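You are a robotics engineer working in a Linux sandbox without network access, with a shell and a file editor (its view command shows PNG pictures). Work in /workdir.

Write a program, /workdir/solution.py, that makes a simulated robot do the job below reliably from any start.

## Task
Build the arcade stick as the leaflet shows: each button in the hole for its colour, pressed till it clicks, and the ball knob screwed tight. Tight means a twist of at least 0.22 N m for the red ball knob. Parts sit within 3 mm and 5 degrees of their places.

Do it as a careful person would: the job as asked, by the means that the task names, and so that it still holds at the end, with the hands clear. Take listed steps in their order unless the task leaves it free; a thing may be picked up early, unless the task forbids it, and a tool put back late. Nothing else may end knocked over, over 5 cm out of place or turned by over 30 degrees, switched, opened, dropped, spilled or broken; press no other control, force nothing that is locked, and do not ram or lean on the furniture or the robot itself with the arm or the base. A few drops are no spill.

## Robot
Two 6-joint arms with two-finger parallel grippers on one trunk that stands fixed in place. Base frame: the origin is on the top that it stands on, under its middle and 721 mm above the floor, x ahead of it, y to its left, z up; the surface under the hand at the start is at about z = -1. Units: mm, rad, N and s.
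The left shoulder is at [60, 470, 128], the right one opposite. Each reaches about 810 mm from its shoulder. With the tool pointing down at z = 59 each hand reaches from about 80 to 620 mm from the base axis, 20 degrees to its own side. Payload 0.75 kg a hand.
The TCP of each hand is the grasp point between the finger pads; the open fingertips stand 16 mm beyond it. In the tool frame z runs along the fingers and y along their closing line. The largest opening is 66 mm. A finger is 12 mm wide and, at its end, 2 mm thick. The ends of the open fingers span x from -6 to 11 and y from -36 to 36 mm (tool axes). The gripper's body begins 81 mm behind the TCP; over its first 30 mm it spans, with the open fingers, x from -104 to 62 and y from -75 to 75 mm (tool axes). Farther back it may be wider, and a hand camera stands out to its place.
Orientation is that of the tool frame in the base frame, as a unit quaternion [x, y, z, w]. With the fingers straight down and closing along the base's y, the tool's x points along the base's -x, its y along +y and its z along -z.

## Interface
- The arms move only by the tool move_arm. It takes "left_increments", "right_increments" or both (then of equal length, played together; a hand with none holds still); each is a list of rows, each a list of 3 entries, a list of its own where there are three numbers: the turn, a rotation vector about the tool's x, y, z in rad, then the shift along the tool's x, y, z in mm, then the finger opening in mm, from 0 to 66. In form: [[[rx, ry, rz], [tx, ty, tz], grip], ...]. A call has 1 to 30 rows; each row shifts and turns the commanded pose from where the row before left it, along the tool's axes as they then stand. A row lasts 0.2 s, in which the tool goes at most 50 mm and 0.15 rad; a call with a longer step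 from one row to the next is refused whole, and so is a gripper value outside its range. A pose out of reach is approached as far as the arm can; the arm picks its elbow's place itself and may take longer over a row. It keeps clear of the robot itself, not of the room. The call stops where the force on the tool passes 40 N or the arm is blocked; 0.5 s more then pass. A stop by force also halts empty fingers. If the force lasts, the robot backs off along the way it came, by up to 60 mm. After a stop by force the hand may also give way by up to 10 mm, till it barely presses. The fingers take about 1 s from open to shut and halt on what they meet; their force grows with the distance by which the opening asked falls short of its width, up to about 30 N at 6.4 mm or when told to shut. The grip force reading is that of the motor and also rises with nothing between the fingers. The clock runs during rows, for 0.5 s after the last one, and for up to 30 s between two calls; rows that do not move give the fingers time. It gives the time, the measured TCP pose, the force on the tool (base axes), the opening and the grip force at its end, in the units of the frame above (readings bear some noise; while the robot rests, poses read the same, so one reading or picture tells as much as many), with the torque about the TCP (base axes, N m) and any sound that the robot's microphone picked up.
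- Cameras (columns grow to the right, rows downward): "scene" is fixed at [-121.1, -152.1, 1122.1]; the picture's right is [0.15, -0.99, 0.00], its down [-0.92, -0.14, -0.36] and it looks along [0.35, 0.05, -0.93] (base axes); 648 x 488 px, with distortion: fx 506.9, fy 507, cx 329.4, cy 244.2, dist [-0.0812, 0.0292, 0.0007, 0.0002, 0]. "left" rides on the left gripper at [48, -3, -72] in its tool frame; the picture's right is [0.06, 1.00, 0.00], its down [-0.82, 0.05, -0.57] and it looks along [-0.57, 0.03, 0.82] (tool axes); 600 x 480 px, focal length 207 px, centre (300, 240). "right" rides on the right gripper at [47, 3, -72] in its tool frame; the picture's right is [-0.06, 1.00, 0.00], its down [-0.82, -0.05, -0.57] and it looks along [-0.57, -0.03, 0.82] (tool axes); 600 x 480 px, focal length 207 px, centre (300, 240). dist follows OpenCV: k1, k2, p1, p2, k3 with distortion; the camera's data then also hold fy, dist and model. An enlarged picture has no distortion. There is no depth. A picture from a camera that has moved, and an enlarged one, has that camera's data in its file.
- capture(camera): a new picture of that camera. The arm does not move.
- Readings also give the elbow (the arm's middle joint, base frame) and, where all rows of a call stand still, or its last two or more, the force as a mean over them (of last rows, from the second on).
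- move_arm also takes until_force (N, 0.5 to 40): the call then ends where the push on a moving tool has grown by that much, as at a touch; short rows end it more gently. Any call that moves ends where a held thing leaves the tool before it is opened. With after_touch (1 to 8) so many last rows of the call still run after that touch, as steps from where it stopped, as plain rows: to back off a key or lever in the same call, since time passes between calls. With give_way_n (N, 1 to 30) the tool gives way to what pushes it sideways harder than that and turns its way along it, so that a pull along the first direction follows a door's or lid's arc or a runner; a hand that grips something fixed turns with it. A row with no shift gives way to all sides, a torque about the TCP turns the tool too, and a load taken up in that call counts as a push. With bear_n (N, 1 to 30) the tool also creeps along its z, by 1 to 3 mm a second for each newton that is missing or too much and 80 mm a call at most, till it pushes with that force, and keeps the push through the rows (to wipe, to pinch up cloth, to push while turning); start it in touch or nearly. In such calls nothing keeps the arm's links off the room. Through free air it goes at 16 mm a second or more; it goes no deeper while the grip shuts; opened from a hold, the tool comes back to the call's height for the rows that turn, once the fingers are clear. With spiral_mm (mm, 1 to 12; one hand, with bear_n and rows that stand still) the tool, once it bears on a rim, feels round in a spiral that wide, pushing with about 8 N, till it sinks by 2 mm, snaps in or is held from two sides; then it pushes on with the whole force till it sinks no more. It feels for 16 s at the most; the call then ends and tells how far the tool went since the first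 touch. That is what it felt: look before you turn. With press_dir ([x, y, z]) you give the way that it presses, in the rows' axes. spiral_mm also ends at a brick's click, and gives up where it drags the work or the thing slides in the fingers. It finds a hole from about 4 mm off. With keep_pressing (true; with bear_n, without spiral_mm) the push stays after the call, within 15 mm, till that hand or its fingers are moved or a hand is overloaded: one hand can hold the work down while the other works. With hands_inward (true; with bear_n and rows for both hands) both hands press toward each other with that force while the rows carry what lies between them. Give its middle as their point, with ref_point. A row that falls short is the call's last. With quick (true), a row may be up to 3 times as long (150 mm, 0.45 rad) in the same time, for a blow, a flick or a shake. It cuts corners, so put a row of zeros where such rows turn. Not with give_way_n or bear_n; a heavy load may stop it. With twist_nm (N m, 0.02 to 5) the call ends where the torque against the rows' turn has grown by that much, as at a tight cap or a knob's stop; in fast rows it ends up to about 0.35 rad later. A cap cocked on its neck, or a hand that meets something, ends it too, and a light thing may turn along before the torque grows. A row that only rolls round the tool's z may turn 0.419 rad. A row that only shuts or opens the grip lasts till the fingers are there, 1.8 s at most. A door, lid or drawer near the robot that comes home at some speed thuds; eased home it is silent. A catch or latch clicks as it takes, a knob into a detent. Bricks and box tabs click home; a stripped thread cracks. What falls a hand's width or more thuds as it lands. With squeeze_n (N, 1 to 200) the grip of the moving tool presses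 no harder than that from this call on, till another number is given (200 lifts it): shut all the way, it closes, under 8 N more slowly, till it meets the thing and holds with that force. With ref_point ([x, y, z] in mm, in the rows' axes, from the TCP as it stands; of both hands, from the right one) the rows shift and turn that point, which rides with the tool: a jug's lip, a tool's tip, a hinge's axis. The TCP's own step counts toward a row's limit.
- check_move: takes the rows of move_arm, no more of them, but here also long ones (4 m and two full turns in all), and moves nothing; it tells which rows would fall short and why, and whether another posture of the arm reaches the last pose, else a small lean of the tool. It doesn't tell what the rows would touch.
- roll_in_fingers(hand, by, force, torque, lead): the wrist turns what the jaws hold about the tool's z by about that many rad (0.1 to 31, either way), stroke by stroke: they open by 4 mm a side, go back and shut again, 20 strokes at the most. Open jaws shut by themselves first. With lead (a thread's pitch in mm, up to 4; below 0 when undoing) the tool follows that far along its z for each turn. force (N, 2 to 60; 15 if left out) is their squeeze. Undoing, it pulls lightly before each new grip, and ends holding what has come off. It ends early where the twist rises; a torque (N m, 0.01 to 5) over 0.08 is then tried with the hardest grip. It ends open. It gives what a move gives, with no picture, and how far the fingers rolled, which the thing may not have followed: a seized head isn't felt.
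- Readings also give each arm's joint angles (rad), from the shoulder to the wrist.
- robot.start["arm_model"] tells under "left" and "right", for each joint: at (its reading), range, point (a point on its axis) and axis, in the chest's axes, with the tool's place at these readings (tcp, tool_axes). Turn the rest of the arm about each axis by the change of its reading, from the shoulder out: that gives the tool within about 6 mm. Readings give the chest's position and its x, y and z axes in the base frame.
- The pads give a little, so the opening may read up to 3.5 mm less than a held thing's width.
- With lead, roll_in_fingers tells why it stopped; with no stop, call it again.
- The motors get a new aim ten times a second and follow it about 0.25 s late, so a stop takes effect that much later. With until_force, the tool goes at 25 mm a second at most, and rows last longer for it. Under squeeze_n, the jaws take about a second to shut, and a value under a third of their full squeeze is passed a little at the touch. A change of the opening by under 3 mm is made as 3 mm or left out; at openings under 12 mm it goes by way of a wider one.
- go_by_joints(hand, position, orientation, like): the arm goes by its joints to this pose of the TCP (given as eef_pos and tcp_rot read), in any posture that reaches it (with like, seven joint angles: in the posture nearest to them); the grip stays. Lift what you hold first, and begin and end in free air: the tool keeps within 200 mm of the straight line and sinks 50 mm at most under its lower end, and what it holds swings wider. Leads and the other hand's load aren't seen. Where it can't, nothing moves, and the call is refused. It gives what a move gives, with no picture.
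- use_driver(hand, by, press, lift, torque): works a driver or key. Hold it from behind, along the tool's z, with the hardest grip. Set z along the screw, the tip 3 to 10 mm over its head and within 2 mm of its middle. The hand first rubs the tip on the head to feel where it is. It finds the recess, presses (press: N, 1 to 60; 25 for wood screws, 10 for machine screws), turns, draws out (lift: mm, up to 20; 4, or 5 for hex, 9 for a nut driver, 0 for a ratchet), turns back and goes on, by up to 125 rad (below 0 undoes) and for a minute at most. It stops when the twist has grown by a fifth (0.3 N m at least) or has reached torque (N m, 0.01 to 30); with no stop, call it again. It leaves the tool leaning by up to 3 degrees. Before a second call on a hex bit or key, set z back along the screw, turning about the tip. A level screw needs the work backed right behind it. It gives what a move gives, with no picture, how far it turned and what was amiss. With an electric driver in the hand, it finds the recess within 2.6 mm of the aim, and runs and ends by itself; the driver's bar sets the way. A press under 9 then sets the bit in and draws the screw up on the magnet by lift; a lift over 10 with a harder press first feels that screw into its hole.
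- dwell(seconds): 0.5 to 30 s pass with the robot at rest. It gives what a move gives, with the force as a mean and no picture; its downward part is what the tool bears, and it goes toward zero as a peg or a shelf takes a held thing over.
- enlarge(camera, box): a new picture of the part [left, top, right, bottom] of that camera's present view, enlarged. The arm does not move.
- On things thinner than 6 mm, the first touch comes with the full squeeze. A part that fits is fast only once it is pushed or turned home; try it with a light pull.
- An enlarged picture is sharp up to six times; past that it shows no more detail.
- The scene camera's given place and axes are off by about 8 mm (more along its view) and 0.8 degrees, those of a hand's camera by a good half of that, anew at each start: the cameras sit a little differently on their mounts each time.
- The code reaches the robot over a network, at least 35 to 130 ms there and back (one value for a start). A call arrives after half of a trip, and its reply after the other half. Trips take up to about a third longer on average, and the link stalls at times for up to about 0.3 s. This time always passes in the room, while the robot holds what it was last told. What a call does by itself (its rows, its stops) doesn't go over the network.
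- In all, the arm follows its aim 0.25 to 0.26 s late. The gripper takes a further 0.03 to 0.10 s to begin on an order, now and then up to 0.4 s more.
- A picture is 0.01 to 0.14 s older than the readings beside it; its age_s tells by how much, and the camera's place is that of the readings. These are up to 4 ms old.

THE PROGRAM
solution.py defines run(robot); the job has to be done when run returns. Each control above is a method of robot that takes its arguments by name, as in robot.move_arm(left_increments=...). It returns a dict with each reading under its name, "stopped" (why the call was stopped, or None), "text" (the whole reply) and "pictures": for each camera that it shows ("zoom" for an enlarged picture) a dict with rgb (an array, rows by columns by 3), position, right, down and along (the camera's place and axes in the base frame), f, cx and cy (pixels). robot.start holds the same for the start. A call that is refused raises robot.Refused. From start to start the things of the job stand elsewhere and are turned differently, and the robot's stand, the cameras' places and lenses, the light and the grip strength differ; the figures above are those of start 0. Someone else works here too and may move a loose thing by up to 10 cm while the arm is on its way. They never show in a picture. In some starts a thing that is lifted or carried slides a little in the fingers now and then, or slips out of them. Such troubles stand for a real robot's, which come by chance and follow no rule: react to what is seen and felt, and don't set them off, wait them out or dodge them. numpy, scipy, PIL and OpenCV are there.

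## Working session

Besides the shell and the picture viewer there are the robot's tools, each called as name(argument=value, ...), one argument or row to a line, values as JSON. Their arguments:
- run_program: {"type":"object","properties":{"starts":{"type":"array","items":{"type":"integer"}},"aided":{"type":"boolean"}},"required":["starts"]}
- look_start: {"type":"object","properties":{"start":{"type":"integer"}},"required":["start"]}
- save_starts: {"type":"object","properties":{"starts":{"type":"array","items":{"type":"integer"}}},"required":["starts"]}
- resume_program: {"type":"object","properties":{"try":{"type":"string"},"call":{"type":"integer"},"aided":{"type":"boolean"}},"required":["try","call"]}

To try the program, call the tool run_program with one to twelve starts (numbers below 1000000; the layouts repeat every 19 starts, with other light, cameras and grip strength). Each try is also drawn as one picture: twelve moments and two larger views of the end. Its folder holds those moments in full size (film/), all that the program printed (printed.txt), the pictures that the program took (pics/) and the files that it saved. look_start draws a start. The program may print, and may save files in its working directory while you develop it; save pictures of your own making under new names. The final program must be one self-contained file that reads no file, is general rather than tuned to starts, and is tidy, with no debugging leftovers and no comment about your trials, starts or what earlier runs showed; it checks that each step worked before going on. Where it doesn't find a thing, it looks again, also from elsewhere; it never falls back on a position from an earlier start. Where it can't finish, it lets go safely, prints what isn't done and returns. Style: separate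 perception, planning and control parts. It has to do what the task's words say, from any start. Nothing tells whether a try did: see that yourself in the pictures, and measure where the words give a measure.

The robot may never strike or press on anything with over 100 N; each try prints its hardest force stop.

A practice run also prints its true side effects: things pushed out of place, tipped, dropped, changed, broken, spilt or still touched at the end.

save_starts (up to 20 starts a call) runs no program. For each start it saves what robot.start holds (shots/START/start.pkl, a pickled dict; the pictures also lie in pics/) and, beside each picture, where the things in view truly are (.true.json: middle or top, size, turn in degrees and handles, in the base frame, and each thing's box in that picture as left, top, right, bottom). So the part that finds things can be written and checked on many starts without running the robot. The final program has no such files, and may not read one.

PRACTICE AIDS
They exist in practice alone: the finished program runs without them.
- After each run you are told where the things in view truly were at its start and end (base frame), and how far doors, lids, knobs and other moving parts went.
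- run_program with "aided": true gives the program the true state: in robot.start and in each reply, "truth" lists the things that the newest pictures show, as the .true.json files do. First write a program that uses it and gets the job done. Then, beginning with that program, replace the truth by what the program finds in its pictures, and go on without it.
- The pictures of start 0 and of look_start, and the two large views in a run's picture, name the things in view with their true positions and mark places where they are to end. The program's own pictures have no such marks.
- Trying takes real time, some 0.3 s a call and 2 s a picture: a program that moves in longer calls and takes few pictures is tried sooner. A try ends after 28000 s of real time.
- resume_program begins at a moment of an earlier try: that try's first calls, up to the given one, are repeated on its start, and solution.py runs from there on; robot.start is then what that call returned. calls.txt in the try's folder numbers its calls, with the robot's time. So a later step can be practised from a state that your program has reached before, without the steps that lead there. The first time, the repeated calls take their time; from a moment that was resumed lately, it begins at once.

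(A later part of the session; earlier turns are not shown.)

View /workdir/dev/t.png

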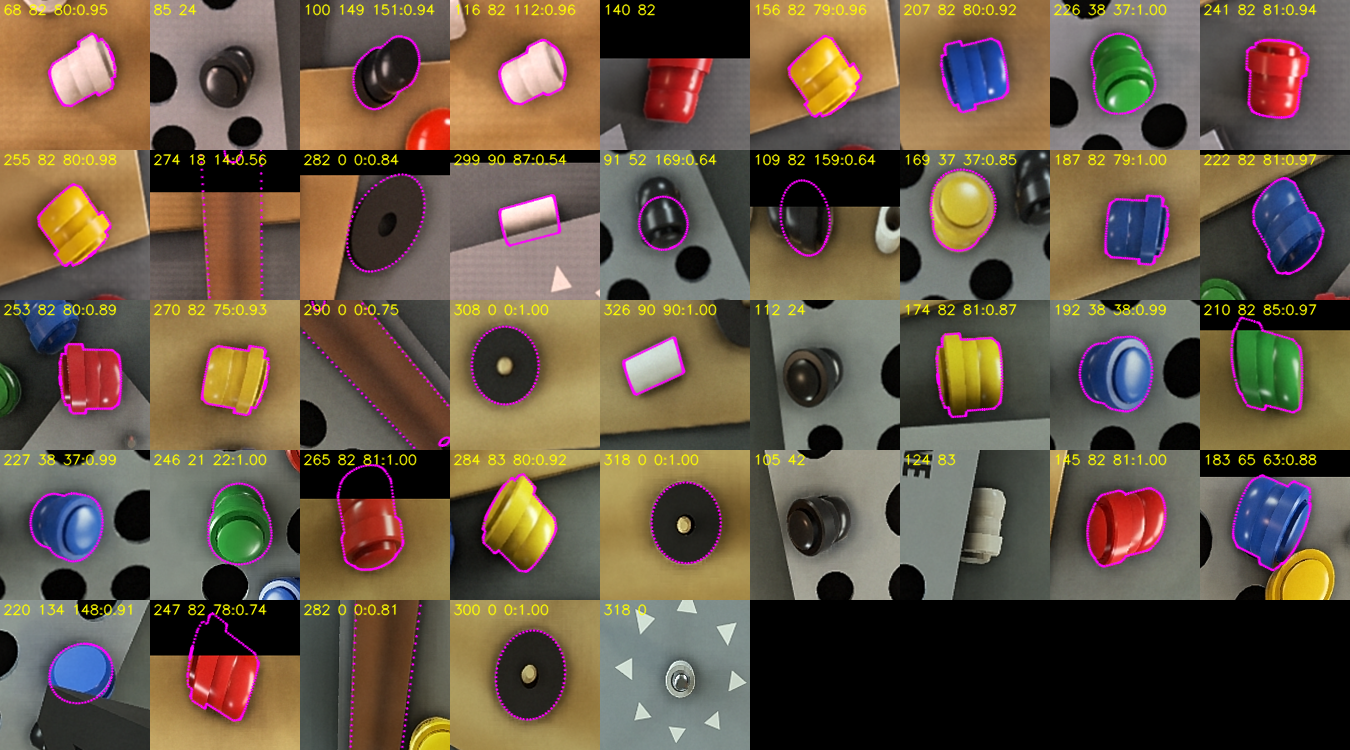

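```bash
cd /workdir/dev && ls && wc -l src/*.py && cat src/00_head.py src/10_model.py
```

```text
base0.py
build.sh
dbg.py
drop.py
e.py
e1.py
e2.py
e3.py
e4.py
e5.py
ed.py
good_028.py
h.py
kin0.py
lg
lib.py
mont.py
off.py
old
p1.py
p2.py
p3.py
p4.py
pl.py
plot.py
q1.py
q10.py
q2.py
q3.py
q4.py
q5.py
q6.py
q7.py
q8.py
q9.py
r.py
rs
sh.py
sl.py
src
src_028
st.py
startviews.pkl
sv.py
t.png
tile.py
tr.py
v0.py
v1.py
x.py
x1.py
x1b.py
x2.py
x3.py
  135 src/00_head.py
  290 src/10_model.py
  556 src/20_percept.py
  233 src/30_plan.py
  226 src/40_control.py
  482 src/50_job.py
 1922 total
"""Builds the arcade stick: twelve buttons, wrist rest, dust washer, sleeve and ball knob.

The file has five parts: geometry, the kit and the hand as models, perception, planning
and control; the job at its end ties them together. Units are mm, rad, N and s.
"""
import itertools
from dataclasses import dataclass, field

import cv2
import numpy as np
from scipy.optimize import least_squares
from scipy.spatial.transform import Rotation

inverse = np.linalg.inv
norm = np.linalg.norm
UP = np.array([0.0, 0.0, 1.0])


# ======================================================================================
# Geometry
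# ======================================================================================

def rotation(vector):
    return cv2.Rodrigues(np.array(vector, float))[0]


def frame(shift=(0, 0, 0), turn=(0, 0, 0)):
    """A 4 x 4 pose from a shift and a rotation vector or matrix."""
    pose = np.eye(4)
    pose[:3, :3] = turn if np.ndim(turn) == 2 else rotation(turn)
    pose[:3, 3] = shift
    return pose


def six(pose):
    """Shift and rotation vector of a pose."""
    return np.r_[pose[:3, 3], Rotation.from_matrix(pose[:3, :3]).as_rotvec()]


def carry(pose, points):
    return np.asarray(points, float) @ pose[:3, :3].T + pose[:3, 3]


def raised(pose, height):
    return frame(height * UP) @ pose


def at_height(pose, height):
    return raised(pose, height - pose[2, 3])


def unit(vectors):
    return vectors / (norm(vectors, axis=-1, keepdims=True) + 1e-12)


def wrapped(angle):
    return (angle + np.pi) % (2 * np.pi) - np.pi


def bearing(vector):
    return np.arctan2(vector[1], vector[0])


def spokes(count):
    """Level unit vectors all round."""
    angles = np.linspace(0, 2 * np.pi, count, endpoint=False)
    return np.c_[np.cos(angles), np.sin(angles), 0 * angles]


def tilt(pose):
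    return np.arccos(np.clip(pose[2, 2], -1, 1))


def toppling(pose):
    """The shortest turn from the vertical to a pose's z axis, as a rotation vector."""
    return tilt(pose) * unit(np.cross(UP, pose[:3, 2]))


def apart(first, second):
    """Level distance between two poses."""
    return norm(first[:2, 3] - second[:2, 3])


def between(first, second, share):
    turn = six(inverse(first) @ second)[3:]
    return frame(first[:3, 3] + share * (second[:3, 3] - first[:3, 3]),
                 first[:3, :3] @ rotation(share * turn))


def pointing_down(position, heading, lean=0.0):
    """A tool pose; the camera looks along the heading, and a lean swings the fingers that way."""
    turn = rotation(heading * UP) @ rotation([0, -lean, 0]) @ np.diag([-1.0, 1.0, -1.0])
    return frame(position, turn)


class Chain:
    """Kinematics of one arm."""

    JOINTS = [0, 1, 3, 4, 5, 6]

    def __init__(self, model, chest):
        self.home = np.array(model["at"])[self.JOINTS]
        self.limits = np.array(model["range"])[self.JOINTS]
        self.points = np.array(model["point"])[self.JOINTS] + chest
        self.axes = unit(np.array(model["axis"])[self.JOINTS])
        self.tool = frame(np.array(model["tcp"]) + chest,
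                          Rotation.from_matrix(np.array(model["tool_axes"]).T).as_matrix())
        self.shoulder = self.points[1]

    def solve(self, joints):
        """The tool's pose and the Jacobian at these joint angles."""
        link, axes, points = np.eye(4), np.empty((6, 3)), np.empty((6, 3))
        for i, (axis, point) in enumerate(zip(self.axes, self.points)):
            axes[i], points[i] = link[:3, :3] @ axis, carry(link, point)
            turn = rotation(axis * (joints[i] - self.home[i]))
            link = link @ frame(point - turn @ point, turn)
        tool = link @ self.tool
        return tool, np.vstack([np.cross(axes, tool[:3, 3] - points).T, axes.T])

    def pose_at(self, joints):
        return self.solve(joints)[0]

    def joints_for(self, goal, guess):
        """Joint angles for a tool pose, elbow up and inside the limits, or None."""
        low, high = self.limits[:, 0] + 0.08, self.limits[:, 1] - 0.08
        low[2], low[4] = 0.25, 0.2
        joints = np.array(guess, float)
        for _ in range(25):
            tool, jacobian = self.solve(joints)
            error = np.r_[goal[:3, 3] - tool[:3, 3], six(goal @ inverse(tool))[3:]]
            if norm(error[:3]) < 0.005 and norm(error[3:]) < 2e-5:
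                return joints
            step = np.linalg.solve(jacobian, error)
            joints = np.clip(joints + step / max(1.0, abs(step).max() / 0.5), low, high)
        return None


# ======================================================================================
# Models of the kit and of the hand
# ======================================================================================
# The kit is drawn here at its nominal size; its true size is measured at each start.

DARK = np.array([-1.0, -1.0, -1.0]) / 3
SMALL_HOLES = [(u, 74) for u in (-12, 28, 68, 108)]
LARGE_HOLES = [(u, v - row) for row in (0, 44)
               for u, v in ((-18, 14), (24, 26), (66, 26), (108, 20))]
HOLES = [(place, 11.75) for place in SMALL_HOLES] + [(place, 14.75) for place in LARGE_HOLES]
PLATE_HALF = (145.0, 100.0)
PLATE_THICKNESS = 4.8
CASE_HEIGHT = 48.0
BOARD_THICKNESS = 8.0
SHAFT = (-92, 0)
SHAFT_HEIGHT = 45.0
PINS = [(-5, -76), (95, -76)]
PIN_HEIGHT = 11.0
ARROWS = [carry(frame((*SHAFT, 0), k * np.pi / 4 * UP), [(29, -5.5, 0), (38.8, 0, 0), (29, 5.5, 0)])
          for k in range(8)]

# One finger in the tool frame, y counted outward from its pad, as its camera sees it.
FINGER_OUTLINE = np.array([(16.4, 19.6, -24), (8.7, 1.9, 16), (8.7, 0, 16), (-1.1, 0, 16),
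                           (-16.1, 4, -24), (-35, 8, -70), (-60, 200, -70), (21, 200, -38),
                           (21, 40, -38)])
FINGER_END = [(8.7, 0, 16), (-1.1, 0, 16)]
BODY_CORNERS = list(itertools.product((-104, 62), (-75, 75), (-81,)))
WRIST_OUTLINE = list(itertools.product((-34, 34), np.linspace(-75, 75, 7), (-96,)))
FINGERTIP = np.array([3.8, 0.0, 16.0])
WIDEST = 66.0


@dataclass
class Edges:
    """Points on outlines, their tangents, the way out, and the colour that falls going out."""

    points: np.ndarray
    tangents: np.ndarray
    outward: np.ndarray
    tint: np.ndarray

    @classmethod
    def of(cls, *columns):
        return cls(*(np.array(column, float).reshape(-1, 3)
                     for column in np.broadcast_arrays(*columns)))

    @classmethod
    def joined(cls, pieces):
        return cls(*(np.vstack(column) for column in zip(*(vars(p).values() for p in pieces))))

    @classmethod
    def line(cls, start, end, outward, tint, count, trim=0.04):
        shares = np.linspace(trim, 1 - trim, count)[:, None]
        return cls.of(start + shares * (end - start), end - start, outward, tint)

    @classmethod
    def bore(cls, centre, radius, eye, depth=None):
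        """The dark opening of a hole. Its far side has an edge only under a wall of known depth."""
        outward = spokes(32)
        points = centre + radius * outward
        far = ((eye - points) * outward).sum(1) < 0
        points[far, 2] -= depth or 0
        edges = cls.of(points, np.cross(UP, outward), outward, DARK)
        return edges.only(~far) if depth is None else edges

    def only(self, chosen):
        return Edges(*(column[chosen] for column in vars(self).values()))


def finger_outlines(opening):
    return [(FINGER_OUTLINE + (0, opening / 2, 0)) * (1, side, 1) for side in (-1, 1)]


class FingerShape:
    """Both fingers, in the tool frame."""

    @staticmethod
    def edges(eye, view):
        pieces = []
        for side, corners in zip((-1, 1), finger_outlines(view.opening)):
            pieces += [Edges.line(corners[0], corners[1], (1, 0, 0), DARK, 30, 0.07),
                       Edges.line(corners[2], corners[3], (0, -side, 1), DARK, 12, 0.15),
                       Edges.line(corners[3], corners[4], (0, -side, 0), DARK, 30)]
        return Edges.joined(pieces)


class CaseShape:
    """The top plate with the buttons in it; its frame lies in the middle of the upper face."""

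    def __init__(self, scale, buttons=()):
        self.scale, self.buttons = scale, buttons

    def edges(self, eye, view):
        depth = PLATE_THICKNESS * self.scale
        pieces = [Edges.bore(np.r_[place, 0] * self.scale, radius * self.scale, eye, depth)
                  for place, radius in HOLES[len(self.buttons):]]
        for step in self.buttons:
            foot = np.r_[step.place, step.seat]
            if step.kind.colour != "white" and unit(eye - foot)[2] > 0.6:
                edges = step.kind.shape.edges(eye - foot, view)
                edges.points += foot
                pieces.append(edges.only(np.flatnonzero(edges.points[:, 2] > -0.1)[::2]))
        for corners in np.array(ARROWS) * self.scale:
            for start, end in zip(corners, np.roll(corners, -1, 0)):
                pieces.append(Edges.line(start, end, np.cross(end - start, UP), -DARK, 4, 0.27))
        corners = np.array([(1, -1, 0), (1, 1, 0), (-1, 1, 0), (-1, -1, 0)]) * (*PLATE_HALF, 0)
        for start, end in zip(corners * self.scale, np.roll(corners, -1, 0) * self.scale):
            outward = np.cross(end - start, UP)
            drop = depth * UP * ((eye - start) @ outward > 0)
            pieces.append(Edges.line(start - drop, end - drop, outward, -DARK, 40))
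        return Edges.joined(pieces)


class RoundShape:
    """A turned part, given by (radius, height) from its foot up.

    bore is the radius of a hole in its top, socket that of a hole in its foot.
    """

    def __init__(self, profile, tint, bore=0.0, socket=0.0):
        self.profile = np.array(profile, float)
        self.tint, self.bore, self.socket = np.array(tint, float), bore, socket
        self.radius, self.height = self.profile.max(0)

    def scaled(self, scale):
        return RoundShape(self.profile * scale, self.tint, self.bore * scale, self.socket * scale)

    def hull(self):
        return np.vstack([r * spokes(24) + z * UP for r, z in self.profile])

    def edges(self, eye, view):
        rings = np.vstack([(0, 0), self.profile, (0, self.height)])
        normals = unit(np.diff(rings, axis=0)[:, ::-1] * (1, -1))
        pieces = [self._rim(rings[i + 1], normals[i], normals[i + 1], eye)
                  for i in range(len(self.profile))]
        pieces += [self._flank(rings[i], rings[i + 1], normals[i], eye, side)
                   for i in range(1, len(self.profile)) for side in (-1, 1)]
        edges = Edges.joined(piece for piece in pieces if piece)
        edges = edges.only(self._against_background(edges.points, eye))
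        if self.bore and unit(eye)[2] > 0.5:
            # The hand shades the top face, so the bore stands in for the upper rim.
            edges = Edges.joined([edges.only(edges.points[:, 2] < self.height - 1),
                                  Edges.bore(self.height * UP, self.bore, eye)])
        if self.socket and unit(eye)[2] < -0.4:
            edges = Edges.joined([edges, Edges.bore(0 * UP, self.socket, eye, 0)])
        return edges

    def _rim(self, ring, below, above, eye):
        radial = spokes(64)
        points, below, above = (r * radial + z * UP for r, z in (ring, below, above))
        turning = ((eye - points) * below).sum(1) * ((eye - points) * above).sum(1) < 0
        return Edges.of(points, np.cross(UP, radial), below + above, self.tint).only(turning)

    def _flank(self, lower, upper, normal, eye, side):
        reach = normal[0] * norm(eye[:2])
        offset = normal[0] * lower[0] - normal[1] * (eye[2] - lower[1])
        if abs(offset) >= abs(reach):
            return None
        angle = bearing(eye) + side * np.arccos(offset / reach)
        radial = np.array([np.cos(angle), np.sin(angle), 0])
        start, end, outward = (r * radial + z * UP for r, z in (lower, upper, normal))
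        count = round(norm(np.cross(end - start, unit(eye - start))) / 1.2)
        return Edges.line(start, end, outward, self.tint, count, 0.5 / max(count, 1))

    def _against_background(self, points, eye):
        rays = points[:, None] + np.arange(-40, 40, 0.8)[:, None] * unit(eye - points)[:, None]
        solid = np.interp(rays[..., 2], self.profile[:, 1], self.profile[:, 0])
        inside = ((norm(rays[..., :2], axis=-1) < solid - 0.1)
                  & (abs(rays[..., 2] - self.height / 2) < self.height / 2 - 0.1))
        return ~inside.any(1)


class BarShape:
    """The wrist rest: a bar along x with two holes."""

    def __init__(self, size, tint, spacing, bore):
        self.size, self.tint = np.array(size, float), np.array(tint, float)
        self.spacing, self.bore = spacing, bore
        self.radius, self.height = self.size[1] / 2, self.size[2]

    def scaled(self, scale):
        return BarShape(self.size * scale, self.tint, self.spacing * scale, self.bore * scale)

    def hull(self):
        return np.array(list(itertools.product((-0.5, 0.5), (-0.5, 0.5), (0, 1)))) * self.size

    def edges(self, eye, view):
        middle = self.height / 2 * UP
        faces = np.vstack([np.eye(3), -np.eye(3)])
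        facing = ((eye - middle - faces * self.size / 2) * faces).sum(1) > 0
        pieces = [self._hole(np.array([side * self.spacing / 2, 0, self.height]), eye,
                             held=view.opening < self.size[1] + 1) for side in (-1, 1)]
        for front, back in itertools.product(faces[facing], faces[~facing]):
            half = np.cross(front, back) * self.size / 2
            centre = middle + (front + back) * self.size / 2
            pieces.append(Edges.line(centre - half, centre + half, front + back, self.tint,
                                     int(norm(half) / 1.5)))
        return Edges.joined(pieces)

    def _hole(self, centre, eye, held):
        """A hole's dark mouth or, seen from straight above, the gap that one looks through."""
        offset = ((eye - centre) * self.height / (eye - centre)[2])[:2]
        if norm(offset) > 1.5 * self.bore:
            return Edges.bore(centre, self.bore, eye, 0)
        gap = Edges.bore(centre, self.bore, eye, self.height)
        gap = gap.only(abs(gap.outward[:, :2] @ offset) > offset @ offset / (2 * self.bore))
        return Edges.of(gap.points, gap.tangents, -gap.outward, DARK) if held else gap


# Colours are in linear light, in units of the plate's grey. The tint is a mix of the channels
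# that is higher on the part than round it; the rule tells the part's pixels.
COLOURS = {
    "red": ((0.5, -1.5, 0), lambda r, g, b: (r > 5 * g) & (r > 4 * b) & (r > 0.15)),
    "green": ((-1, 1, -0.5), lambda r, g, b: (g > 2 * r) & (g > 2 * b) & (g > 0.08)),
    "blue": ((-1, -0.3, 1), lambda r, g, b: (b > 3 * r) & (b > 2 * g) & (b > 0.1)),
    "yellow": ((0.3, 0.5, -1.8), lambda r, g, b: (g > 8 * b) & (g > 0.4 * r) & (r > 0.9 * g)
               & (r > 0.4)),
    "white": ((-0.3, 0, 1), lambda r, g, b: (r < 1.8 * b) & (b < 1.5 * r) & (b > 0.55)),
    "black": (DARK, lambda r, g, b: np.maximum(np.maximum(r, g), b) < 0.2),
    "brown": ((1, -3, 0.8), lambda r, g, b: (0.19 * r + 0.44 * b > 0.56 * g) & (r > 1.35 * g)
              & (r < 5 * g) & (r > 0.12)),
}


@dataclass(eq=False)
class Kind:
    """A sort of part. Heights count from its foot."""

    name: str
    role: str
    colour: str
    shape: object
    side: str           # the arm on whose board it comes
    waist: float        # where the pads take it
    tips: float         # where the fingertips then are
    stand: float = 0.0  # how high it is held over its board


@dataclass(eq=False)
class Step:
    """A step of the leaflet. Heights are those of the part's foot over the plate."""

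    kind: Kind
    place: np.ndarray
    entry: float
    seat: float


def button_profile(radius):
    return [(radius - 2.4, 0), (radius - 0.5, 3.1), (radius - 0.5, 20), (radius + 1.8, 20),
            (radius + 1.8, 27.6), (radius + 0.6, 28.7), (radius - 2.6, 28.7), (radius - 2.6, 31.2),
            (radius - 6.5, 32.6), (2, 33.2)]


def ball_profile(radius, middle):
    angles = np.linspace(np.arccos(middle / radius), np.pi - 0.1, 18)
    return np.c_[radius * np.sin(angles), middle - radius * np.cos(angles)]


def leaflet(scale):
    """The leaflet's steps in their order, for a kit of this size."""
    kinds = {}

    def step(name, role, colour, shape, side, heights, place, entry, seat):
        kind = Kind(name, role, colour, shape.scaled(scale), side, *np.multiply(heights, scale))
        return Step(kinds.setdefault(name, kind), np.multiply(place, scale), entry * scale,
                    seat * scale)

    def turned(profile, colour, bore=0.0, socket=0.0):
        return RoundShape(profile, COLOURS[colour][0], bore, socket)

    small = ("white", "black", "black", "white")
    large = ("red", "yellow", "blue", "green", "blue", "green", "red", "yellow")
    rows = (("small", 12, "left", small, SMALL_HOLES), ("large", 15, "right", large, LARGE_HOLES))
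    steps = [step(f"{size} {colour} button", "button", colour,
                  turned(button_profile(radius), colour), side, (24, 17.5), place, 0, -20)
             for size, radius, side, colours, places in rows
             for colour, place in zip(colours, places)]
    return steps + [
        step("wrist rest", "rest", "brown", BarShape((140, 30, 16), COLOURS["brown"][0], 100, 4.5),
             "left", (11, 5.5), np.mean(PINS, 0), PIN_HEIGHT, 0),
        step("dust washer", "washer", "black", turned([(19, 0), (19, 4)], "black"),
             "left", (2, -4, 7), SHAFT, SHAFT_HEIGHT, 0),
        step("shaft sleeve", "sleeve", "white",
             turned([(6.9, 0), (7.5, 0.6), (7.5, 29.8), (6.9, 30.4)], "white", 4.9),
             "left", (24, 17), SHAFT, SHAFT_HEIGHT, 4),
        step("ball knob", "ball", "red", turned(ball_profile(17.5, 15), "red", socket=3.4),
             "left", (15, 8.5), SHAFT, SHAFT_HEIGHT, 34.4)]
```

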